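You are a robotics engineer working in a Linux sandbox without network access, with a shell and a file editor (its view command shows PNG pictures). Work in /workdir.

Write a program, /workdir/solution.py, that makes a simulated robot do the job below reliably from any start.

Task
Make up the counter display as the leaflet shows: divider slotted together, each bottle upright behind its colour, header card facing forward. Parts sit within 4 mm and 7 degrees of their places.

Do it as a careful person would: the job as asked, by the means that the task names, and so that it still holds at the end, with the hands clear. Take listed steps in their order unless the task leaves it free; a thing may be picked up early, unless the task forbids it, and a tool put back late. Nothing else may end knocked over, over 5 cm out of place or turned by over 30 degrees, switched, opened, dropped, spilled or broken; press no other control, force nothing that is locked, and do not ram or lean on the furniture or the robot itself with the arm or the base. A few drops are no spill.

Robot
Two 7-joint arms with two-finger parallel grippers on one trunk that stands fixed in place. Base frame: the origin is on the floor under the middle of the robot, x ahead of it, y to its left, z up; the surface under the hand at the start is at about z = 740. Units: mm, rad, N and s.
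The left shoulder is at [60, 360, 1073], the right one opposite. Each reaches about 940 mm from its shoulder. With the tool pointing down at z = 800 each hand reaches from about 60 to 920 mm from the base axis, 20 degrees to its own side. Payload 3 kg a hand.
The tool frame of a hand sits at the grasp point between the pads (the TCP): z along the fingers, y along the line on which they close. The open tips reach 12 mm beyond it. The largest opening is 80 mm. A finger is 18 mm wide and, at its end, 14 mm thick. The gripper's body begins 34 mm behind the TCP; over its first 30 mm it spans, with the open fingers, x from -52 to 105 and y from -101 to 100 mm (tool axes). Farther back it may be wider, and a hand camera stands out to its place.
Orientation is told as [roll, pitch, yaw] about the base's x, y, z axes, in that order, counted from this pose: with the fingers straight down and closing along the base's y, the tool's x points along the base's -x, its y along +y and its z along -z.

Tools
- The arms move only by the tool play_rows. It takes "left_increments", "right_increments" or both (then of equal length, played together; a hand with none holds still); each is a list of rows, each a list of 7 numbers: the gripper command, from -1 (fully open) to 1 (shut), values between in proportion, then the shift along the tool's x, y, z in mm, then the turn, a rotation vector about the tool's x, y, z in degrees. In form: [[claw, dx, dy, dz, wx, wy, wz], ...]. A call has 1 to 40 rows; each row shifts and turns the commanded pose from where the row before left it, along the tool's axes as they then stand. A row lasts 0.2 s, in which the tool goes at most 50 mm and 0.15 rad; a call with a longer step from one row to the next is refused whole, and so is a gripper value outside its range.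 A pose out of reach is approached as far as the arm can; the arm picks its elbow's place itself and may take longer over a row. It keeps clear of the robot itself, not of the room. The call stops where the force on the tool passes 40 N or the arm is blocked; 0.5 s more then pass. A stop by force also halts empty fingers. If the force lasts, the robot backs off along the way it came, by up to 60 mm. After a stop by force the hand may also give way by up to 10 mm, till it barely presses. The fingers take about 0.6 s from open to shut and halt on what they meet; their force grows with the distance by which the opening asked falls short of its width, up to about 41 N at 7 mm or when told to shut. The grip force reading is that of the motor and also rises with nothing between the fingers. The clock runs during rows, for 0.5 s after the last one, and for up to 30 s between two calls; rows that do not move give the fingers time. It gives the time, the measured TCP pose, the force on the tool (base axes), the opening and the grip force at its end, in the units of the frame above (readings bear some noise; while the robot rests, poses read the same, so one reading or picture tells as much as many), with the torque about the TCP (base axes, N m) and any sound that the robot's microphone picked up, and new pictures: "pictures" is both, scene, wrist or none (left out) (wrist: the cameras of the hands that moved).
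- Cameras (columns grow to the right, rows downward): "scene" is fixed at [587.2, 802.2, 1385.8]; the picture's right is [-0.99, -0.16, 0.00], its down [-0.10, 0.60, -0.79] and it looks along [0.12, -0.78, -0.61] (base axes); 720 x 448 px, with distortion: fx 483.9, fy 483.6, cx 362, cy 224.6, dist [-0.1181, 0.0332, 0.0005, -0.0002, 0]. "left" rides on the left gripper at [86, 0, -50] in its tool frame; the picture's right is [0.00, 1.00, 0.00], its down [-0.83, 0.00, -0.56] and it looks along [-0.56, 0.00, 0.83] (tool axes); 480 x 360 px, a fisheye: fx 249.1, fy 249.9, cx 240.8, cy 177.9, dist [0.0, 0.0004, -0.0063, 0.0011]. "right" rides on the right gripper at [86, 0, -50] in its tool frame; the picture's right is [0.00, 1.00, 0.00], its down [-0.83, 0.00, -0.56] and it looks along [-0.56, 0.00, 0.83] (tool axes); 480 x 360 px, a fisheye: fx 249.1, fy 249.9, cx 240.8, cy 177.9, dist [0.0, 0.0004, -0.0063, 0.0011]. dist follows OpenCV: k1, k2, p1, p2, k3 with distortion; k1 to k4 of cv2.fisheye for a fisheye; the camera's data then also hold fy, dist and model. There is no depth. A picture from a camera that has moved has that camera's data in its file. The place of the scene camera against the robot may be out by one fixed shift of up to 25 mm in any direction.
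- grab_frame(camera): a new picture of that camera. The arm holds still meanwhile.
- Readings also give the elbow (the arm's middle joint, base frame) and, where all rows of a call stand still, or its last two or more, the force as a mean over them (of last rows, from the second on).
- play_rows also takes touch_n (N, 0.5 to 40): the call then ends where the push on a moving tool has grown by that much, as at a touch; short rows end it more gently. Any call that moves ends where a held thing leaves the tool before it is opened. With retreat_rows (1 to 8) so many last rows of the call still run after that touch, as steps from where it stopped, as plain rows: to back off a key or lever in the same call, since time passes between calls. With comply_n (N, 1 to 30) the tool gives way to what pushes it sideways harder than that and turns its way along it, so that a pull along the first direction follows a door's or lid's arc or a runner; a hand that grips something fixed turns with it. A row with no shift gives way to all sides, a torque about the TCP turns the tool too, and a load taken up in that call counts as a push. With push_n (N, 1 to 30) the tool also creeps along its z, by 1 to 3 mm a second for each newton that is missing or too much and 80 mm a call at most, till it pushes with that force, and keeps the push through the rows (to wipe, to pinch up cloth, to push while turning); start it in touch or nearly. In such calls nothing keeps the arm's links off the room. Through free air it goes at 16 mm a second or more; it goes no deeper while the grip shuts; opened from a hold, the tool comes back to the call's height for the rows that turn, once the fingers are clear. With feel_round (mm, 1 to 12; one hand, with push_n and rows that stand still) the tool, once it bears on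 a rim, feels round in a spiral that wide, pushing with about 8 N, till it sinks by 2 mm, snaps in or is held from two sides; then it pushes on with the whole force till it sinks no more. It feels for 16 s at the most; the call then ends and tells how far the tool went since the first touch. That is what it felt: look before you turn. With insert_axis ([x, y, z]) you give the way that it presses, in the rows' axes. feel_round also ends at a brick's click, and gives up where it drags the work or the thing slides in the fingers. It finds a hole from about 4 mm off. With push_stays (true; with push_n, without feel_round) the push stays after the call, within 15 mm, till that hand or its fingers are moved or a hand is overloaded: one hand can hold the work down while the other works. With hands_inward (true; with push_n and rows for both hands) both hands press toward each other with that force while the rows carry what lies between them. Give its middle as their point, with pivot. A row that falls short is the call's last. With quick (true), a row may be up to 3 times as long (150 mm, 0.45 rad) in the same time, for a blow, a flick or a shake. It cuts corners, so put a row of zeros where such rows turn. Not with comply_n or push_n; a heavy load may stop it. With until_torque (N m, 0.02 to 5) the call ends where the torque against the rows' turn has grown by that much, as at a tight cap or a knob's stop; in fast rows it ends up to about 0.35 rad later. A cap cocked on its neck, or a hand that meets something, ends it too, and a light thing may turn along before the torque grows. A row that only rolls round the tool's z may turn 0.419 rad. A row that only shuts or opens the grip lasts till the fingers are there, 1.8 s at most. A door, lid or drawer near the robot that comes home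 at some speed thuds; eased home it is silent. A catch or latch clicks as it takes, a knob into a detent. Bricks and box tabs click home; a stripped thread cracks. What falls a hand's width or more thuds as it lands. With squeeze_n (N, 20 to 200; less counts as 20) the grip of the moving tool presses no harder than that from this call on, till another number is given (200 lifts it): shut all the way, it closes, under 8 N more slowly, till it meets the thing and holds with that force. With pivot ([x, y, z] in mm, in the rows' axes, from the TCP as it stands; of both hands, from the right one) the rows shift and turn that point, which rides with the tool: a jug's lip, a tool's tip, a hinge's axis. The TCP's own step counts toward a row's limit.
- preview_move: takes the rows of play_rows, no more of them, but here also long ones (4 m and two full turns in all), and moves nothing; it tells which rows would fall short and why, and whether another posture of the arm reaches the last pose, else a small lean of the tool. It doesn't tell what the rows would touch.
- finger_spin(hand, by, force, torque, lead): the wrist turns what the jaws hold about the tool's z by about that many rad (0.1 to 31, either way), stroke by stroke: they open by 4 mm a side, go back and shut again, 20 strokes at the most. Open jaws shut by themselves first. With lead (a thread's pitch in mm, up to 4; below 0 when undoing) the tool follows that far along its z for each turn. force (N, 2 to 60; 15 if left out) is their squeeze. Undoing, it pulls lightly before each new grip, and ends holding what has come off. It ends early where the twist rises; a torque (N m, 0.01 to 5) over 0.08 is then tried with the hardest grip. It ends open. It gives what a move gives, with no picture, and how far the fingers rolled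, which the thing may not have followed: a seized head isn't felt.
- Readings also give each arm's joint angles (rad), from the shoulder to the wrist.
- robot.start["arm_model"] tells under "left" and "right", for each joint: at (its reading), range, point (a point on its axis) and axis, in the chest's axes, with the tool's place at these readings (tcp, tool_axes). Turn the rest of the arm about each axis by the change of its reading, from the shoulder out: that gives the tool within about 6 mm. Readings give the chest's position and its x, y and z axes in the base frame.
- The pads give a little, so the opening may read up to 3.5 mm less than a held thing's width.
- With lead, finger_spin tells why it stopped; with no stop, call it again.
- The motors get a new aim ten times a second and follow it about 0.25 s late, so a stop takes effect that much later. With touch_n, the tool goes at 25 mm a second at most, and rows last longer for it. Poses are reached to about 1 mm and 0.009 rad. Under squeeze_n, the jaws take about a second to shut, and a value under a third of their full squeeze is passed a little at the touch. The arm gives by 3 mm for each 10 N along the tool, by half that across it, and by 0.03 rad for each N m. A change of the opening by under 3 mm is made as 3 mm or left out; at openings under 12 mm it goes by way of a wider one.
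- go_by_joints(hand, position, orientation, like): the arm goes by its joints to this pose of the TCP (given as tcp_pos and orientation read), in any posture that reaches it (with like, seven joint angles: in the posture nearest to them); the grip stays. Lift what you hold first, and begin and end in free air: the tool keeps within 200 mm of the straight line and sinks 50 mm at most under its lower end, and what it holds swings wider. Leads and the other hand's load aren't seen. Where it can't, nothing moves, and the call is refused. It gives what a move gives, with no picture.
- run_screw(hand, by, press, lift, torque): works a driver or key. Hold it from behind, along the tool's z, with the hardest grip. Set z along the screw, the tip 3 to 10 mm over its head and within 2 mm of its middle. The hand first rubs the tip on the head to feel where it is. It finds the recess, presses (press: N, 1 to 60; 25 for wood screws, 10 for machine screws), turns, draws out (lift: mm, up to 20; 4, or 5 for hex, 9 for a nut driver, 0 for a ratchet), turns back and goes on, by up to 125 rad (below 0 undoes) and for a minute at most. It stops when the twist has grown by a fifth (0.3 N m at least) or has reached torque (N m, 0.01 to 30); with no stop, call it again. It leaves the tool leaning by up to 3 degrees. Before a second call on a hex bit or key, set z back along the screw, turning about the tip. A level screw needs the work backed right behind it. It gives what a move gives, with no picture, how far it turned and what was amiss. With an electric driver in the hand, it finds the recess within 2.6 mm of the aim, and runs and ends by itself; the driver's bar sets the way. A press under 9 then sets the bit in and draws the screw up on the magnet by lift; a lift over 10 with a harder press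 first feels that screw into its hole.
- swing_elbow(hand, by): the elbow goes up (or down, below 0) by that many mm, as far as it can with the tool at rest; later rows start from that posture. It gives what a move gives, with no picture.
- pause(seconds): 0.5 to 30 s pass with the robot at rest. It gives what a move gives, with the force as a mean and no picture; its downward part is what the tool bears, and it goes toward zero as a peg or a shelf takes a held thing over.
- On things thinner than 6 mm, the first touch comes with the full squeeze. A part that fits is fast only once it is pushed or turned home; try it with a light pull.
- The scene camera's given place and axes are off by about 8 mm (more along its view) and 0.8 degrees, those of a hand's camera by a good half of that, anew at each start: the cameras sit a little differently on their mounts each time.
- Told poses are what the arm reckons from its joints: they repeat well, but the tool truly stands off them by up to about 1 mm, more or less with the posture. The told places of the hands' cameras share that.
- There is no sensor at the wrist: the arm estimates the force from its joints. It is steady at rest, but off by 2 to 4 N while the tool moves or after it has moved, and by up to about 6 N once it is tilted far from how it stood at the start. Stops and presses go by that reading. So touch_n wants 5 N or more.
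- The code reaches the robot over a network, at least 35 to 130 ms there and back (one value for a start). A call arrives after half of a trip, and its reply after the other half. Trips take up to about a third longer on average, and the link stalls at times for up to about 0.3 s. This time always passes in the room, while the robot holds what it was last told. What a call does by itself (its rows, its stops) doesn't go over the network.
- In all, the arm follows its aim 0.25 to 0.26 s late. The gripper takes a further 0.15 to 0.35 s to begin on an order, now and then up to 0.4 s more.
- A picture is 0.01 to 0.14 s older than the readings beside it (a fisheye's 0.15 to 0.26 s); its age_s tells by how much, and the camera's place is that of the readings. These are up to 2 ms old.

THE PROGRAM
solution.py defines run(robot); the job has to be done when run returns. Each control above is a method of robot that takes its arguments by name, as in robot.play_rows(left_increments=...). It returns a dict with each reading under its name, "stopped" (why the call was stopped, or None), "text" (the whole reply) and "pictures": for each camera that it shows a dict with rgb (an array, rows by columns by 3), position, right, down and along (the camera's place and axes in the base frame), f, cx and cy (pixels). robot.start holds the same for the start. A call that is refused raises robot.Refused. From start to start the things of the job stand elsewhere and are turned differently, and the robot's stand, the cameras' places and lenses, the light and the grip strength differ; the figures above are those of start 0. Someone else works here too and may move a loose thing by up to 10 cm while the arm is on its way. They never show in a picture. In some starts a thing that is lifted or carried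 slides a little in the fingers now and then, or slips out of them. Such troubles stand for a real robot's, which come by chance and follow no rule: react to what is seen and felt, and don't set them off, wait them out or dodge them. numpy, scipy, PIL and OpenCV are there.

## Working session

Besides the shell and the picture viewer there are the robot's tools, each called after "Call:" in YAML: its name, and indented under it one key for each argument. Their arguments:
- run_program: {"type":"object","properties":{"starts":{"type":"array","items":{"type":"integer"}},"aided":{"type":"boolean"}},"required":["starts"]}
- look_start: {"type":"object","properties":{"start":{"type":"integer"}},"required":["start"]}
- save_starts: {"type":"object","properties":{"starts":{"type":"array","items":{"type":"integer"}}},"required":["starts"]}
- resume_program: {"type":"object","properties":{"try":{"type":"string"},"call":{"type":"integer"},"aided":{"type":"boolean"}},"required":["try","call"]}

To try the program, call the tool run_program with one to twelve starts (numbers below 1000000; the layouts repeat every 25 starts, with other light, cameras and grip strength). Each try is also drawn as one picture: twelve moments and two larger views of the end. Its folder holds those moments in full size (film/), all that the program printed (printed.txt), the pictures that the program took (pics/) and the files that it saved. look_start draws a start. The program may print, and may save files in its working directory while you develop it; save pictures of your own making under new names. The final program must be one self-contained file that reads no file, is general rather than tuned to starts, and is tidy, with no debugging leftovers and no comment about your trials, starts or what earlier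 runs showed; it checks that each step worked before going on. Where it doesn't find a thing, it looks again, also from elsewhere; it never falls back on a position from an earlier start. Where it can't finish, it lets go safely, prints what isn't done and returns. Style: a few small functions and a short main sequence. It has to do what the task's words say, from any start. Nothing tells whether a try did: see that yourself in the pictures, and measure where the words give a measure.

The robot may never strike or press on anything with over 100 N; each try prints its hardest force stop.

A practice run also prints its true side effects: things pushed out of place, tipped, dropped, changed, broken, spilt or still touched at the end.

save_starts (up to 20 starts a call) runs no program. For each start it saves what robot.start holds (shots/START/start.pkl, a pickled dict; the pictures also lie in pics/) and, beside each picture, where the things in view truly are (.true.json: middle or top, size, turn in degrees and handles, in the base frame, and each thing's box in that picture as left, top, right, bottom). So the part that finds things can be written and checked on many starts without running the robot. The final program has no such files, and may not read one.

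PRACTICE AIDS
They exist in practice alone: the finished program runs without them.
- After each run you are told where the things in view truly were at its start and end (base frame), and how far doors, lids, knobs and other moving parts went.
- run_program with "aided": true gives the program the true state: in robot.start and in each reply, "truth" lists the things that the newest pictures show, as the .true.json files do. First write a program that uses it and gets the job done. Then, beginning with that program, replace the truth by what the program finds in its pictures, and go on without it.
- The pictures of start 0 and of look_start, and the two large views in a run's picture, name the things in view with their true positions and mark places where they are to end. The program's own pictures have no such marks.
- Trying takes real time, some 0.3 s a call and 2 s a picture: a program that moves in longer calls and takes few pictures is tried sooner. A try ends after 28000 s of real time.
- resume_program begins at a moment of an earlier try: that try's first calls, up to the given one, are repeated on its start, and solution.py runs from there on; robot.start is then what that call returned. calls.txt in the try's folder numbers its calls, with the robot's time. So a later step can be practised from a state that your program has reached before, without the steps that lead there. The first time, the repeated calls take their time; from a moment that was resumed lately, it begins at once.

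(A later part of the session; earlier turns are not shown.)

```bash
cd /workdir && ./lg 035 0 99 all | cut -c1-260; echo ------; ./lg 036 0 99 all | cut -c1-260
```

```text
1   l [633.0 -11.6 902.2 0.0 -0.1 76.0] e [0.1 -0.2 0.9 0.1 0.1 -0.3] g 3.10 F (1.30 -0.40 1.40) 
3 confirm box [595.6 26.9 166.9] moved [-0.2 1.2 -0.1] 0.98
3 corner 1.90 -0.00 1.13 -0.42
3 looks right False
4   l [715.1 141.6 980.0 0.0 0.0 -61.1] e [-0.2 -0.2 0.5 0.1 -0.1 -0.1] g 3.10 F (1.10 0.70 0.60) 
5   r swing [510.4 3.1 1000.0 0.0 -30.0 38.9] e [0.4 -0.7 -0.6 0.0 -0.0 0.0] 
8   r swing [400.0 -500.0 1060.0 0.0 0.0 0.0] e [0.6 -0.2 -0.3 0.2 0.2 -0.1] 
8 from side [8.1 -17.4 -53.7] 0.84 near [0.3 1.4 1.9] 0.56
9   l [679.7 205.9 839.9 0.0 0.0 -61.1] e [-0.2 0.0 -0.2 0.1 -0.2 -0.1] g 3.10 F (0.80 -0.10 1.00) 
10   l [719.6 133.5 788.8 0.0 0.0 -61.1] e [-0.4 1.3 3.2 0.2 0.6 -0.1] g 3.10 F (1.50 0.50 6.60) 
11 snap
12   l [719.6 133.5 779.8 0.0 0.0 -61.1] e [2.2 1.0 7.1 0.4 0.2 -0.1] g 3.10 F (4.10 -1.70 13.50) ASTRAY
13   l [721.5 132.1 786.9 0.4 0.2 -61.2] e [-0.2 0.1 -0.1 -0.0 0.0 -0.0] g 8.20 F (2.10 1.10 -0.20) 
14   l [715.1 141.6 772.0 0.0 0.0 -61.1] e [-2.3 -0.9 -7.8 -0.1 -0.3 -0.1] g 8.20 F (1.20 -0.50 0.80) ASTRAY
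15   l [713.2 143.2 764.2 -0.1 -0.3 -61.2] e [0.0 0.2 0.1 -0.5 -0.1 -0.0] g 3.10 F (0.00 -0.50 1.60) 
16   l [715.1 141.6 980.0 0.0 0.0 -61.1] e [-0.7 0.4 -0.5 -0.1 0.0 -0.1] g 3.10 F (0.00 -0.70 1.00) 
17   r swing [510.4 3.1 1000.0 0.0 -30.0 38.9] e [0.5 0.1 0.1 0.1 0.1 -0.0] 
20   r swing [400.0 -500.0 1060.0 0.0 0.0 0.0] e [0.3 0.2 -0.6 0.1 0.1 0.1] 
20 from side [-11.3 6.3 -0.5] 0.64 near [5.4 5.9 0.2] 0.89
21   l [712.0 145.9 778.2 0.0 0.0 -61.1] e [-0.1 -0.4 0.6 0.0 0.0 -0.1] g 3.10 F (0.30 1.30 0.80) 
22   l [711.9 146.0 766.1 0.0 0.0 -61.1] e [-0.2 -0.4 -0.3 0.0 0.0 -0.1] g 3.10 F (-0.30 -0.30 0.80) 
23 snap
24   l [711.9 146.0 757.1 0.0 0.0 -61.1] e [0.4 0.2 7.1 0.0 0.0 -0.2] g 3.10 F (1.70 -0.50 0.40) TOUCH 5
25   l [712.3 145.7 764.2 0.0 0.0 -61.3] e [-0.5 -0.2 -0.1 0.0 -0.1 0.5] g 8.20 F (1.30 0.20 0.70) 
26   l [715.1 141.6 772.0 0.0 0.0 -61.1] e [-0.2 -0.5 -0.1 0.0 0.0 0.3] g 8.20 F (0.70 0.20 0.60) 
27   l [715.0 141.6 772.0 0.0 0.0 -61.0] e [-0.0 -0.4 -0.1 0.0 0.0 0.3] g 3.10 F (0.90 0.40 0.60) 
28   l [715.1 141.6 980.0 0.0 0.0 -61.1] e [-0.8 0.6 -0.2 0.0 0.0 0.3] g 3.10 F (0.30 0.40 -1.30) 
29   r swing [510.4 3.1 1000.0 0.0 -30.0 38.9] e [0.3 -0.3 -0.4 0.0 -0.0 -0.2] 
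32   r swing [400.0 -500.0 1060.0 0.0 0.0 0.0] e [-0.1 -0.6 0.3 0.0 0.0 0.2] 
32 from side [11.1 -21.8 -56.6] 0.83 near [-0.1 1.9 1.9] 0.58
33   l [676.1 212.3 844.9 0.0 0.0 -61.1] e [0.1 -0.2 -0.4 -0.4 0.1 -0.1] g 3.10 F (0.80 1.00 -0.20) 
34   l [721.0 131.0 793.3 0.0 0.0 -61.1] e [-10.7 0.1 21.0 0.1 0.5 0.0] g 3.10 F (1.50 -0.40 0.10) TOUCH 24
35 snap
36   l [715.1 141.6 980.0 0.0 0.0 -61.1] e [-0.6 0.5 0.0 -0.3 -0.1 -0.1] g 3.10 F (1.20 0.50 -0.30) 
37   r swing [510.4 3.1 1000.0 0.0 -30.0 38.9] e [-0.2 0.3 -0.1 -0.1 0.0 0.1] 
40   r swing [400.0 -500.0 1060.0 0.0 0.0 0.0] e [-0.3 -0.7 -0.3 0.1 0.1 0.1] 
40 from side [-2.1 -22.0 -19.2] 0.78 near [9.6 -29.8 -56.9] 0.33
41   l [707.1 156.3 825.2 0.0 0.0 -61.1] e [0.3 0.6 0.5 -0.1 -0.2 -0.1] g 3.10 F (-0.50 0.10 -0.40) 
42   l [719.6 133.5 792.1 0.0 0.0 -61.1] e [-1.7 1.0 2.0 0.3 0.8 0.0] g 3.10 F (-1.10 0.90 5.50) 
43 snap
44   l [719.6 133.5 783.1 0.0 0.0 -61.1] e [2.1 1.2 6.4 0.2 0.3 -0.0] g 3.10 F (0.00 0.70 12.20) ASTRAY
45   l [721.7 132.3 789.5 0.2 0.3 -61.1] e [-0.2 0.1 -0.1 0.0 0.0 -0.0] g 8.20 F (0.80 0.00 0.60) 
46   l [715.1 141.6 772.0 0.0 0.0 -61.1] e [-1.4 -1.1 -7.0 -0.3 -0.2 0.0] g 8.20 F (0.90 1.20 -0.20) ASTRAY
47   l [713.5 142.3 765.0 -0.3 -0.2 -61.1] e [-0.0 0.0 0.0 -0.0 0.0 0.0] g 3.10 F (1.10 1.00 -0.40) 
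48   l [715.1 141.6 980.0 0.0 0.0 -61.1] e [-1.6 -0.6 0.1 -0.1 -0.4 0.0] g 3.10 F (0.10 0.30 0.10) 
49   r swing [510.4 3.1 1000.0 0.0 -30.0 38.9] e [0.1 0.2 0.3 0.0 -0.0 -0.2] 
52   r swing [400.0 -500.0 1060.0 0.0 0.0 0.0] e [0.0 -0.2 0.0 0.0 0.0 0.0] 
52 from side [2.5 6.5 -1.0] 0.92 near [2.4 6.2 -0.5] 0.92
53   l [712.9 143.5 778.3 0.0 0.0 -61.1] e [-0.1 0.7 1.2 0.2 -0.2 -0.1] g 3.10 F (1.50 0.00 1.20) 
54   l [713.0 143.2 765.8 0.0 0.0 -61.1] e [-0.5 0.1 0.4 0.1 -0.1 -0.1] g 3.10 F (0.60 0.90 0.90) 
55 snap
56   l [713.0 143.2 756.8 0.0 0.0 -61.1] e [-0.4 0.4 8.1 0.2 -0.1 -0.1] g 3.10 F (0.80 0.80 1.40) TOUCH 5
57   l [713.2 143.7 764.9 0.2 -0.1 -61.2] e [0.1 -0.0 0.0 -0.1 0.0 0.0] g 8.20 F (1.00 0.70 1.30) 
58   l [715.1 141.6 772.0 0.0 0.0 -61.1] e [-0.1 -0.7 0.0 0.1 -0.1 -0.1] g 8.20 F (0.90 0.50 0.00) 
59   l [715.0 141.6 772.0 0.0 -0.0 -61.1] e [-0.2 -0.4 -0.1 0.1 -0.1 -0.1] g 3.10 F (0.80 0.60 0.10) 
59 STOPPED a card doesn't stay straight between the fingers
59 set down [760.9 172.3 771.9 0.1 -0.1 -56.6]
60   l [760.9 172.3 811.9 0.1 -0.1 -56.6] e [0.6 -0.1 -0.2 0.2 0.2 -0.1] g 3.10 F (0.80 -0.20 1.10) 
61   l [760.9 172.3 765.9 0.1 -0.1 -56.6] e [0.5 0.4 6.0 0.1 0.2 -0.2] g 3.10 F (0.00 -0.10 0.60) TOUCH 12
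62   l [761.5 172.1 771.9 0.2 0.1 -56.8] e [-0.5 -0.3 -0.0 -0.0 0.0 0.0] g 24.10 F (0.40 1.90 -0.10) 
63   l [761.3 172.0 816.9 0.2 0.1 -56.8] e [-0.9 -0.2 0.2 -0.0 0.0 0.0] g 24.10 F (1.10 1.20 0.10) 
64   l [761.1 172.2 990.0 0.2 0.1 -56.8] e [-0.4 0.7 0.3 -0.0 0.0 0.0] g 24.10 F (1.00 -1.20 -0.80) 
65   l swing [400.0 500.0 1060.0 0.0 0.0 0.0] e [-0.1 0.0 0.1 -0.1 -0.2 0.0] 
65 cpu 5.29
------
1   l [640.7 51.4 971.9 0.1 0.1 -95.3] e [0.3 -1.1 -0.8 -0.4 0.0 0.0] g 1.80 F (0.70 -2.20 0.80) 
3 confirm box [643.4 62.3 -95.4] moved [-10.3 -0.3 -0.1] 0.90
4   l [640.4 51.4 990.0 -0.0 0.1 -95.3] e [-0.1 -1.2 -0.7 -0.3 0.1 0.1] g 1.80 F (1.30 -2.40 -0.40) 
5   l [642.8 52.0 1060.0 0.0 0.0 -27.9] e [-0.6 0.5 -0.3 -0.1 -0.1 0.2] g 1.80 F (1.60 -0.40 -0.40) 
7 search box [643.4 62.1 -95.3] 0.98
7 SETBACK the box is not where it was
8   l [641.3 61.6 971.9 0.1 0.1 -95.3] e [0.4 -0.1 0.1 -0.1 -0.1 -0.0] g 1.80 F (2.10 0.30 1.90) 
10 confirm box [643.5 62.7 -95.4] moved [-0.5 0.0 -0.1] 0.88
10 looks right False
11   l [742.5 254.4 980.0 0.0 0.0 -54.6] e [-1.1 -1.0 -0.7 -0.0 -0.1 0.2] g 1.80 F (1.90 -0.40 0.20) 
12   r swing [534.6 121.9 1000.0 -0.0 -30.0 45.4] e [0.6 -0.7 -0.5 -0.3 0.1 -0.2] 
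15   r swing [400.0 -500.0 1060.0 0.0 0.0 0.0] e [-0.4 0.2 -0.2 0.1 -0.1 -0.2] 
15 from side [27.0 -22.2 -24.4] 0.83 near [-3.1 -4.0 0.6] 0.43
16   l [708.2 302.6 863.0 0.0 0.0 -54.6] e [-0.2 -0.9 -0.4 0.1 -0.1 0.2] g 1.80 F (1.20 -1.60 2.40) 
17   l [733.5 266.9 803.3 0.0 0.0 -54.6] e [-0.7 0.4 1.6 0.0 0.1 0.2] g 1.80 F (0.90 3.30 7.10) 
18 snap
19   l [733.5 266.9 794.3 0.0 0.0 -54.6] e [-0.4 0.4 10.5 0.2 0.1 0.2] g 1.80 F (2.20 0.80 1.40) TOUCH 4
20   l [733.6 267.5 804.8 0.2 0.1 -54.4] e [-0.1 -0.9 0.2 -0.5 0.1 -0.1] g 7.50 F (2.80 0.60 0.90) 
21   l [742.5 254.4 772.0 0.0 0.0 -54.6] e [0.5 -0.6 -0.7 -0.4 -0.3 -0.3] g 7.50 F (0.70 0.70 1.80) 
22   l [742.4 254.2 771.8 -0.1 -0.1 -54.6] e [0.5 -0.5 -0.3 -0.3 -0.2 -0.2] g 3.00 F (0.70 0.80 1.90) 
23   l [742.5 254.4 980.0 0.0 0.0 -54.6] e [0.2 0.3 0.7 -0.2 0.1 -0.3] g 3.00 F (1.60 1.20 -0.60) 
24   r swing [534.6 121.9 1000.0 -0.0 -30.0 45.4] e [1.1 0.3 -0.5 -0.1 0.1 0.0] 
27   r swing [400.0 -500.0 1060.0 0.0 0.0 0.0] e [-0.2 -0.3 0.3 -0.1 -0.2 0.1] 
27 from side [1.8 -0.0 0.8] 0.89 near [1.8 -0.1 0.8] 0.89
28   l [640.1 63.8 972.0 0.0 0.0 -95.4] e [-0.1 0.0 0.6 -0.1 0.1 -0.0] g 3.00 F (2.30 -0.30 1.00) 
30 confirm box [643.6 62.9 -95.4] moved [-0.3 0.1 -0.0] 0.91
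30 looks right True
31   l [635.3 12.0 972.1 0.0 4.0 -95.4] e [-0.4 0.5 0.1 0.1 0.1 0.1] g 3.00 F (0.70 -0.10 -0.20) 
32   l [635.3 12.0 842.3 0.0 4.0 -95.4] e [-0.8 0.1 0.3 0.1 0.1 0.0] g 3.00 F (1.60 -0.10 0.60) 
33 snap
34   l [634.7 5.3 779.0 0.0 0.0 -95.4] e [-0.3 0.3 -0.1 0.1 -0.1 0.0] g 3.00 F (1.90 -1.10 0.70) 
35   l [634.7 5.3 770.0 0.0 0.0 -95.4] e [-0.3 0.4 5.4 0.1 -0.1 0.0] g 3.00 F (1.30 -0.20 0.50) TOUCH 6
35 seated [3.8 0.5 -0.7 0.1 -0.1 0.0]
38   l [635.1 5.6 775.4 0.1 -0.1 -95.4] e [-0.0 0.1 -0.0 0.0 0.0 0.0] g 4.00 F (1.40 -0.40 0.10) 
40   l [635.1 5.6 775.4 0.1 -0.1 -95.4] e [-0.0 0.1 -0.0 0.0 0.0 0.0] g 8.00 F (1.40 -0.50 0.10) 
46 tilt (-14 14 -4)
47   l [635.1 5.6 775.4 0.1 -0.1 -95.4] e [0.0 -0.0 0.0 0.0 0.0 0.0] g 3.00 F (1.20 -0.40 0.40) 
48   l [635.1 5.6 775.4 0.1 -0.1 -95.4] e [0.1 -0.0 -0.0 0.0 0.0 -0.0] g 4.00 F (1.30 -0.40 0.10) 
50   l [635.1 5.6 775.4 0.1 -0.1 -95.4] e [-0.0 0.1 -0.0 0.0 0.0 -0.0] g 8.00 F (1.30 -0.40 0.20) 
56 tilt (0 0 0)
57   l [635.1 5.6 775.4 0.1 -0.1 -95.4] e [-0.0 0.1 -0.0 0.0 0.0 0.0] g 16.00 F (1.30 -0.40 0.20) 
58   l [635.1 5.7 810.4 0.1 -0.1 -95.4] e [0.0 -0.6 -0.2 0.0 0.0 0.0] g 16.00 F (0.60 -0.10 -0.50) 
59   l [634.9 5.7 990.0 0.1 -0.1 -95.4] e [-0.4 -0.5 0.5 0.0 0.0 0.0] g 16.00 F (1.90 -0.60 0.30) 
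60   l [634.8 5.8 990.1 0.1 -0.1 -95.4] e [0.2 -0.3 0.2 0.0 0.0 0.0] g 80.00 F (1.70 -1.20 -0.10) 
61   l swing [643.6 62.9 990.0 0.0 0.0 -50.4] e [-0.8 -0.1 0.2 0.0 -0.1 0.2] 
62   l [643.6 62.9 940.0 0.0 0.0 -50.4] e [0.7 0.3 0.0 0.0 0.0 -0.0] g 80.00 F (1.50 0.40 2.40) 
64 confirm box [643.1 58.3 -95.1] moved [4.6 -0.1 0.3] 0.96
64 find_card long strip [-1.0 -3.5 4.0 0.0 0.0 -0.5] 0.74
65   l [643.8 62.8 990.0 0.0 0.0 -50.4] e [0.2 0.2 -0.3 0.0 -0.1 -0.0] g 80.00 F (1.30 -0.10 0.40) 
66   l swing [400.0 500.0 1060.0 0.0 0.0 0.0] e [-0.4 0.2 0.4 -0.1 -0.3 0.2] 
66 cpu 5.10
```

```bash
cd /workdir && cat src/p3*.py src/p4*.py
```

```text
# ---------------------------------------------------------------- seeing

HUES = {'table': (-0.095, 0.02), 'white': (0.0, 0.015), 'brown': (0.075, 0.115), 'orange': (0.09, 0.215),
        'pink': (0.13, 0.02), 'purple': (0.10, -0.11), 'blue': (-0.13, -0.18)}


def hue_of(rgb):
    red, green, blue = np.moveaxis(rgb, -1, 0)
    return np.stack([red - green, (red + green) / 2 - blue], -1) / (red + green + blue + 20)[..., None]


class View:
    """A picture of a hand's fisheye camera, with the camera's corrected pose."""

    def __init__(self, picture, mount, blockers):
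        self.lens = picture
        self.told = np.eye(4)
        self.told[:3] = np.transpose([picture[key] for key in ('right', 'down', 'along', 'position')])
        self.camera = self.told @ mount
        self.blockers = blockers
        self.rgb = picture['rgb'].astype(np.float32)
        self.smooth = cv2.GaussianBlur(self.rgb, (0, 0), 0.6)
        hues = hue_of(self.smooth)
        self.warmth = np.tanh((hues @ np.float32([1.5, 1]) - 0.04) / 0.2)
        nearest = np.linalg.norm(hues[:, :, None] - np.float32(list(HUES.values())), axis=3).argmin(2)
        self.masks = {name: np.float32(nearest == index) for index, name in enumerate(HUES)}
        self.masks['white'] *= self.smooth.mean(2) > 0.75 * np.median(self.smooth)
        self.unexplained = np.ones_like(self.warmth)

    def project(self, points, camera=None):
        x, y, z = apply(inverse(self.camera if camera is None else camera), points).T
        radius = np.hypot(x, y) + 1e-9
        angle = np.arctan2(radius, z)
        scale = angle * np.polyval([*self.lens['dist'][::-1], 1], np.minimum(angle, 1.3) ** 2) / radius
        return np.c_[self.lens['cx'] + self.lens['f'] * x * scale, self.lens['cy'] + self.lens['fy'] * y * scale]

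    def sees(self, points, blockers=()):
        pixels = self.project(points)
        rows, columns = self.rgb.shape[:2]
        seen = ((pixels > 4) & (pixels < (columns - 5, rows - 5))).all(1)
        seen &= np.linalg.norm(pixels - (columns / 2, rows / 2), axis=1) < 0.53 * columns
        for shape, place in (*self.blockers, *blockers):
            local = inverse(place)
            seen[seen] = ~shape.hides(apply(local, self.camera[:3, 3]), apply(local, points[seen]), 0.7)
        return seen

    def share(self, colour, points):
        """How many of these points, of those in the picture, show this colour (0 to 1)."""
        points = points[self.sees(points)]
        return float(sample(self.masks[colour], self.project(points)[None]).mean()) if len(points) else 0.0

    def erase(self, shape, place):
        """Leaves a thing that has been found out of later searches, so that it isn't taken for another."""
        hull = cv2.convexHull(np.int32(self.project(apply(place, shape.points)).clip(-999, 999)))
        cv2.fillConvexPoly(self.unexplained, hull, 0)
        cv2.polylines(self.unexplained, [hull], True, 0, 5)

    def outline(self, shape, place, blockers=()):
        """The points of the shape's edges that this view shows and their directions, in the shape's frame."""
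        points, tangents = shape.outline(apply(inverse(place), self.camera[:3, 3]))
        seen = self.sees(apply(place, points), blockers)
        return points[seen], tangents[seen]


def sample(image, pixels):
    pixels = pixels.astype(np.float32)
    return cv2.remap(image, pixels[..., 0], pixels[..., 1], cv2.INTER_LINEAR, borderMode=cv2.BORDER_REPLICATE)


def silhouette(view, shape, place, points, tangents):
    """Those edge points that have the shape on one side only, directed so that it is always the same side."""
    eye = apply(inverse(place), view.camera[:3, 3])
    side = np.cross(tangents, points - eye)
    side *= 0.5 / (np.linalg.norm(side, axis=1, keepdims=True) + 1e-9)
    left, right = (shape.hides(eye, eye + 9 * (points + sign * side - eye)) for sign in (1, -1))
    return points[left != right], (tangents * np.where(left, -1, 1)[:, None])[left != right]


def edge_profiles(view, shape, place, free, blockers, width, by_colour):
    """Edge strength across each visible edge point, how far each free number moves it across, and its direction.

    With by_colour, only the border between a yellow or brown shape and its background counts.
    """
    points, tangents = view.outline(shape, place, blockers)
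    if by_colour:
        points, tangents = silhouette(view, shape, place, points, tangents)
    if len(points) < 12:
        return None
    pixels = view.project(apply(place, points))
    along = view.project(apply(place, points + tangents)) - pixels
    normals = along[:, ::-1] * (1, -1) / (np.linalg.norm(along, axis=1, keepdims=True) + 1e-9)
    nudges = [view.project(apply(shifted(place, [axis], 0.1), points)) for axis in free]
    slopes = np.transpose([((nudged - pixels) * normals).sum(1) / 0.1 for nudged in nudges])
    across = pixels[:, None] + np.arange(-width - 0.5, width + 0.6, 0.25)[:, None] * normals[:, None]
    if by_colour:
        warmth = sample(view.warmth, across)
        contrast = np.maximum(warmth[:, :-4] - warmth[:, 4:], 0)
    else:
        colours = sample(view.smooth, across)
        change = uniform_filter1d(colours[:, 4:] - colours[:, :-4], 3, axis=0)
        contrast = np.linalg.norm(change, axis=2) / (np.linalg.norm(colours[:, 2:-2], axis=2) + 40)
    return contrast / (contrast + 0.1), slopes, tangents


def shifted(place, axes, amounts):
    change = np.zeros(6)
    change[list(axes)] = amounts
    return place @ pose(*change)


def search_edges(view, shape, place, spans, blockers=(), by_colour=False):
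    """The pose within the spans (a dict by axis) at which the shape's edges lie best on those of the picture."""
    width = 30
    found = edge_profiles(view, shape, place, spans, blockers, width, by_colour)
    if found is None:
        return place
    strength, slopes, _ = (each[::1 + len(found[0]) // 250] for each in found)
    strength = strength - uniform_filter1d(strength, 29, axis=1)
    limits = np.array(list(spans.values()), float)
    steps = np.maximum(1 / (np.percentile(np.abs(slopes), 80, axis=0) + 1e-6), limits / 14)
    trials = grid(*(np.arange(-count, count + 1) for count in limits // steps)) * steps
    columns = np.clip(np.rint((trials @ slopes.T + width) * 4).astype(int), 0, 8 * width)
    return shifted(place, spans, trials[strength[np.arange(len(slopes)), columns].sum(1).argmax()])


def fit(view, shape, place, free, blockers=(), by_colour=False):
    """Fits the free numbers of the pose to the picture. Gives the pose and the share of edges that match."""
    for tolerance in (8, 6, 4, 2, 1) if by_colour else (1.2, 0.9, 0.7, 0.5, 0.5):
        width = int(2 + 2 * tolerance)
        found = edge_profiles(view, shape, place, free, blockers, width, by_colour)
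        if found is None:
            return place, 0.0
        strength, slopes, _ = found
        offsets = np.arange(1 - 4 * width, 4 * width) / 4
        before, here, after = strength[:, :-2], strength[:, 1:-1], strength[:, 2:]
        appeal = here * (here >= before) * (here > after) * np.exp(-0.5 * (offsets / (2 * tolerance)) ** 2)
        best = np.arange(len(here)), appeal.argmax(1)
        error = offsets[best[1]] + ((after - before) / (8 * (2 * here - before - after) + 1e-9))[best].clip(-0.2, 0.2)
        weighted = slopes.T * appeal[best] / (1 + (error / tolerance) ** 2)
        place = shifted(place, free, np.linalg.solve(weighted @ slopes + 0.02 * np.eye(len(free)), weighted @ error))
    return place, float(np.mean((np.abs(error) < 0.9) & (appeal[best] > 0.15)))


def best(results):
    """Of several (pose, quality) pairs, the one of the highest quality."""
    return max(results, key=lambda result: result[1])


def agreement(view, shape, place, blockers):
    """How well the picture bears out a yellow or brown thing at this pose, along its worse direction (0 to 1)."""
    shares = []
    for by_colour in (False, True):
        found = edge_profiles(view, shape, place, [X], blockers, 4, by_colour)
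        if found is None:
            return 0.0
        strength, _, tangents = found
        near, far = strength[:, 11:22].max(1), strength.max(1) * 0.8 if by_colour else strength[:, [10, 22]].mean(1)
        matched = near > np.maximum(far, 0.2)
        shares.append(min((matched[along].sum() + 2) / (along.sum() + 4) for along in np.abs(tangents.T[:2]) > 0.9))
    return float(np.mean(shares))


def calibrate(sightings, box):
    """The camera's mounting error and the box's pose that best explain the sightings, and the mean misfit in pixels.

    A sighting is a view, points of the box and the pixels at which that view shows them.
    """
    def misfit(guess):
        mount, place = pose(*guess[:6]), pose(*guess[6:8], TABLE, yaw=guess[8])
        errors = [view.project(apply(place, points), view.told @ mount) - pixels for view, points, pixels in sightings]
        return np.r_[np.concatenate(errors).ravel(), guess[:3] * 0.4, guess[3:6] * 4]

    result = least_squares(misfit, np.r_[np.zeros(6), numbers(box)[[X, Y, YAW]]], loss='cauchy', f_scale=0.5)
    return pose(*result.x[:6]), pose(*result.x[6:8], TABLE, yaw=result.x[8]), float(np.abs(result.fun).mean())


class Plan:
    """The colours that the views show over a patch of the table, as maps by colour and height."""

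    def __init__(self, views, low, high, step):
        self.views, self.step = views, step
        self.xs, self.ys = (np.arange(a, b, step) for a, b in zip(low, high))
        self.pixels, self.voices, self.maps = {}, {}, {}

    def layer(self, colour, height):
        if height not in self.pixels:
            points = grid(self.xs, self.ys, [TABLE + height])
            self.pixels[height] = [view.project(points).reshape(len(self.xs), -1, 2) for view in self.views]
            self.voices[height] = np.array([sample(view.unexplained, pixels) * view.sees(points).reshape(len(self.xs), -1)
                                            for view, pixels in zip(self.views, self.pixels[height])])
        if (colour, height) not in self.maps:
            voices = self.voices[height]
            votes = voices * [sample(view.masks['table' if colour == 'clear' else colour], pixels)
                              for view, pixels in zip(self.views, self.pixels[height])]
            self.maps[colour, height] = (np.maximum(votes.max(0), 0.7 - voices.sum(0)) if colour == 'clear' else
                                         votes.sum(0) / np.maximum(voices.sum(0), min(len(self.views), 1.5)))
        return self.maps[colour, height]

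    def scores(self, pattern, yaw):
        """How well the pattern, a list of (colour, weight, points at one height), fits at each place."""
        total = 0
        for colour, weight, points in pattern:
            cells = np.rint(apply(pose(yaw=yaw), points)[:, :2] / self.step).astype(int)
            half = np.abs(cells).max()
            kernel = np.zeros((2 * half + 1, 2 * half + 1), np.float32)
            np.add.at(kernel, tuple((cells + half).T), weight / len(cells))
            total += cv2.filter2D(self.layer(colour, points[0, 2]), -1, kernel, borderType=cv2.BORDER_CONSTANT)
        margin = int(30 / self.step)
        return np.pad(total[margin:-margin, margin:-margin], margin)

    def best(self, pattern, yaws):
        """The pose on the table at which the pattern fits best, and its score."""
        scores = np.array([self.scores(pattern, yaw) for yaw in yaws])
        turn, row, column = np.unravel_index(scores.argmax(), scores.shape)
        return pose(self.xs[row], self.ys[column], TABLE, yaw=yaws[turn]), float(scores.max())

    def bottles(self, yaws):
        """The bottles on the patch as (colour, pose), those that stand before those that lie at these yaws."""
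        kinds = [(colour, standing_pattern(colour), 0, pose()) for colour in BOTTLE_COLOURS]
        kinds += [(colour, lying_pattern(colour), yaw, LYING) for colour in BOTTLE_COLOURS for yaw in yaws]
        scores, found = np.array([self.scores(pattern, yaw) for _, pattern, yaw, _ in kinds]), []
        standing = scores[:len(BOTTLE_COLOURS)]
        standing[standing > 1.08] += 0.15
        while scores.max() > 1.08:
            kind, row, column = np.unravel_index(scores.argmax(), scores.shape)
            colour, _, yaw, posture = kinds[kind]
            place = pose(self.xs[row], self.ys[column], TABLE, yaw=yaw) @ posture
            log('  seen', colour, place[:2, 3], yaw if posture is LYING else '', float(scores.max()))  #D
            found.append((colour, place))
            for x, y, _ in apply(place, grid([0], [0], [15, 57, 90])):
                scores[:, np.hypot(self.xs[:, None] - x, self.ys - y) < 38] = 0
        return found

    def fixtures(self):
        """Points on the large things that hide the table in every view, such as the leaflet, which leans back."""
        hidden = cv2.medianBlur(np.uint8(self.layer('clear', 0) < 0.5), 7)
        hidden = cv2.morphologyEx(hidden, cv2.MORPH_OPEN, np.ones((55 // self.step, 115 // self.step), np.uint8))
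        depth = (hidden * np.cumsum(hidden, 0) * self.step).ravel()
        return np.c_[grid(self.xs, self.ys), TABLE + 10 + 1.6 * depth][(depth > 0) & (depth < 160)][::3]

# ---------------------------------------------------------------- moving

UPPER_ARM, FOREARM = 327, 393


class Unfinished(Exception):
    """A step that could not be done."""


class Setback(Exception):
    """Something that calls for another attempt at a step."""


class Arm:
    """One arm with its gripper, its camera and what it holds."""

    def __init__(self, robot, side):
        self.robot, self.side, self.other = robot, side, None
        self.outward = 1 if side == 'left' else -1
        self.shoulder = np.array([60, 360 * self.outward, 1073])
        self.aside = pose(400, 500 * self.outward, 1060)
        self.mount = np.eye(4)
        self.claw = -1.0
        self.load = self.in_hand = None
        self.glances = itertools.cycle((0, 30, -30))
        self.read(robot.start)
        self.aim = self.pose

    def read(self, reply):
        self.pose = pose(*reply[self.side + '_tcp_pos'], *np.degrees(reply[self.side + '_orientation']))
        self.gap = reply[self.side + '_finger_gap']

    def bearing(self, hands):
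        return np.degrees(np.arctan2(hands[..., 1, 3] - self.shoulder[1], hands[..., 0, 3] - self.shoulder[0]))

    def twist(self, hands):
        """How far the wrist is turned from the middle of its range at these hand poses."""
        return wrap(heading(hands) - self.bearing(hands) + 45 * self.outward)

    def wrist(self, hands):
        """Where the forearm ends at these hand poses: behind the hand and off its axis, toward the shoulder."""
        axis = hands[..., :3, 2]
        to_shoulder = self.shoulder - hands[..., :3, 3]
        radial = to_shoulder - (to_shoulder * axis).sum(-1, keepdims=True) * axis
        return hands[..., :3, 3] + 207 * axis + 88 * radial / np.linalg.norm(radial, axis=-1, keepdims=True)

    def bend(self, hands):
        """How far the hand points inward of the forearm at these poses, with the elbow on top."""
        x, y, z = np.moveaxis(self.wrist(hands) - self.shoulder, -1, 0)
        level, direct = np.hypot(x, y), np.sqrt(x * x + y * y + z * z)
        at_wrist = np.arccos(np.minimum((direct ** 2 + FOREARM ** 2 - UPPER_ARM ** 2) / (2 * direct * FOREARM), 1))
        lean = np.arctan2(-(hands[..., 0, 2] * x + hands[..., 1, 2] * y) / level, hands[..., 2, 2])
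        return 78 + np.degrees(np.arctan2(z, level) - at_wrist - lean)

    def strain(self, hands, margin=0):
        """How far these hand poses lie beyond the arm's comfortable reach, twist and bend (0 where they don't)."""
        stretch = np.linalg.norm(self.wrist(hands) - self.shoulder, axis=-1)
        excesses = stretch + margin - 700, np.abs(self.twist(hands)) - 155, -28 - self.bend(hands)
        return np.maximum(excesses, 0).sum(0)

    def within_reach(self, hand):
        """The nearest pose to this one that the arm takes comfortably."""
        hand = hand.copy()
        for _ in range(150):
            twist = self.twist(hand)
            hand[:3, :3] = pose(yaw=np.clip(twist, -154, 154) - twist)[:3, :3] @ hand[:3, :3]
            if np.linalg.norm(self.wrist(hand) - self.shoulder) <= 700:
                break
            hand[:2, 3] += (self.shoulder[:2] - hand[:2, 3]) * 0.004
        return hand

    def way(self, start, end, step):
        """Poses from start to end, with the wrist turning the way round that its range allows."""
        def parts(hand):
            lean = Rotation.from_matrix((hand @ pose(yaw=-heading(hand)))[:3, :3]).as_rotvec(degrees=True)
            return np.r_[hand[:3, 3], lean[:2], self.twist(hand) + self.bearing(hand) - 45 * self.outward]

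        def whole(x, y, z, about_x, about_y, yaw):
            lean = Rotation.from_rotvec([about_x, about_y, 0], degrees=True).as_matrix()
            hand = pose(x, y, z, yaw=yaw)
            hand[:3, :3] = lean @ hand[:3, :3]
            return hand

        first, last = parts(start), parts(end)
        count = max(np.linalg.norm((last - first)[:3]) / step, np.abs(last - first)[3:].sum() / min(8, step / 2), 1)
        return [whole(*each) for each in np.linspace(first, last, int(np.ceil(count)) + 1)[1:]]

    def is_at(self, hand):
        return np.abs(numbers(inverse(hand) @ self.pose) * (1, 1, 1, 3, 3, 3)).max() < 3.5

    def move(self, *targets, step=40, **options):
        """Moves through the targets in straight lines. Tells whether it got there without a stop."""
        path = [self.aim]
        for target in targets:
            path += self.way(path[-1], target, step)
        for first in range(0, len(path) - 1, 40):
            piece, rows = path[first:first + 41], []
            for before, after in zip(piece, piece[1:]):
                change = inverse(before) @ after
                turn = Rotation.from_matrix(change[:3, :3]).as_rotvec(degrees=True)
                rows.append([self.claw, *(np.r_[change[:3, 3], turn] * (-1, 1, -1, -1, 1, -1)).tolist()])
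            reply = self.robot.play_rows(**{self.side + '_increments': rows}, **options)
            self.read(reply)
            error = numbers(inverse(piece[-1]) @ self.pose)
            astray = bool(reply['stopped']) or not self.is_at(piece[-1])
            self.aim = self.pose if astray else piece[-1] @ pose(*0.25 * error)
            log(' ', self.side[0], numbers(piece[-1]), 'e', error, 'g', self.gap, 'F', reply[self.side + '_ft_force'], reply['stopped'] or ('ASTRAY' if astray else ''))  #D
            if self.load and self.claw == 1 and self.gap < 0.8:
                self.load = None
                raise Setback(f'something slipped out of the {self.side} hand')
            if astray:
                return False
        return True

    def go(self, *targets, step=40):
        """A move through free air, which has to arrive."""
        if not self.move(*targets, step=step):
            nearest = np.argmin([apart(target, self.pose) for target in targets])
            if not self.move(*targets[nearest:], step=step):
                raise Unfinished(f'the {self.side} arm is held up')

    def open(self, gap, **options):
        if self.claw != 1 - gap / 40:
            self.claw = 1 - gap / 40
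            self.move(self.aim, **options)

    def rise(self, height, step=40):
        if self.aim[2, 3] < height - 2:
            self.go(self.within_reach(at_height(self.aim, height)), step=step)

    def get_ready(self, gap):
        """Opens the empty hand so far, once it is above everything on the table."""
        self.rise(990)
        self.open(gap)

    def is_near(self, target):
        """Whether the target lies just about straight above or below the hand."""
        offset = np.abs(target - self.aim)
        return offset[:2, 3].max() < 8 and offset[:3, :3].max() < 0.1

    def swing(self, hand):
        """Goes by the joints to a pose high over the table, so that the elbow comes back to its place on top."""
        posture = -self.outward * self.bearing(hand), 20, 0, 105, 0, 70, self.outward * self.twist(hand) - 45
        with contextlib.suppress(self.robot.Refused):
            self.read(self.robot.go_by_joints(hand=self.side, position=hand[:3, 3].tolist(),
                                              orientation=np.radians(numbers(hand)[3:]).tolist(),
                                              like=np.radians(posture).tolist()))
            self.aim = self.pose
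        log(' ', self.side[0], 'swing', numbers(hand), 'e', numbers(inverse(hand) @ self.pose), '' if self.is_at(hand) else 'MISSED')  #D
        if not self.is_at(hand):
            self.go(hand)

    def travel(self, target):
        """Goes up, over everything on the table, and down to the target, with the other arm out of the way."""
        if target is not self.aside:
            self.other.park()
        height, step = 1035 if self.load is HEADER else 990, 30 if self.load else 40
        above = self.within_reach(at_height(target, max(height, target[2, 3])))
        if not self.is_near(target):
            self.rise(height, step)
            if self.load:
                self.go(above, step=step)
            else:
                self.swing(above)
        if not self.is_at(target):
            self.go(target, step=step)

    def park(self):
        if apart(self.pose, self.aside) > 10:
            self.travel(self.aside)

    def look(self):
        self.robot.pause(seconds=0.5)
        picture = self.robot.grab_frame(camera=self.side)['pictures'][self.side]
        return View(picture, self.mount, [(hand_in_view(self.gap), self.pose)])

    def carried(self):
        return [(self.load, self.pose @ self.in_hand)] if self.load else []

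    def holding(self, place):
        """The hand pose at which the load has this pose."""
        return place @ inverse(self.in_hand)
```

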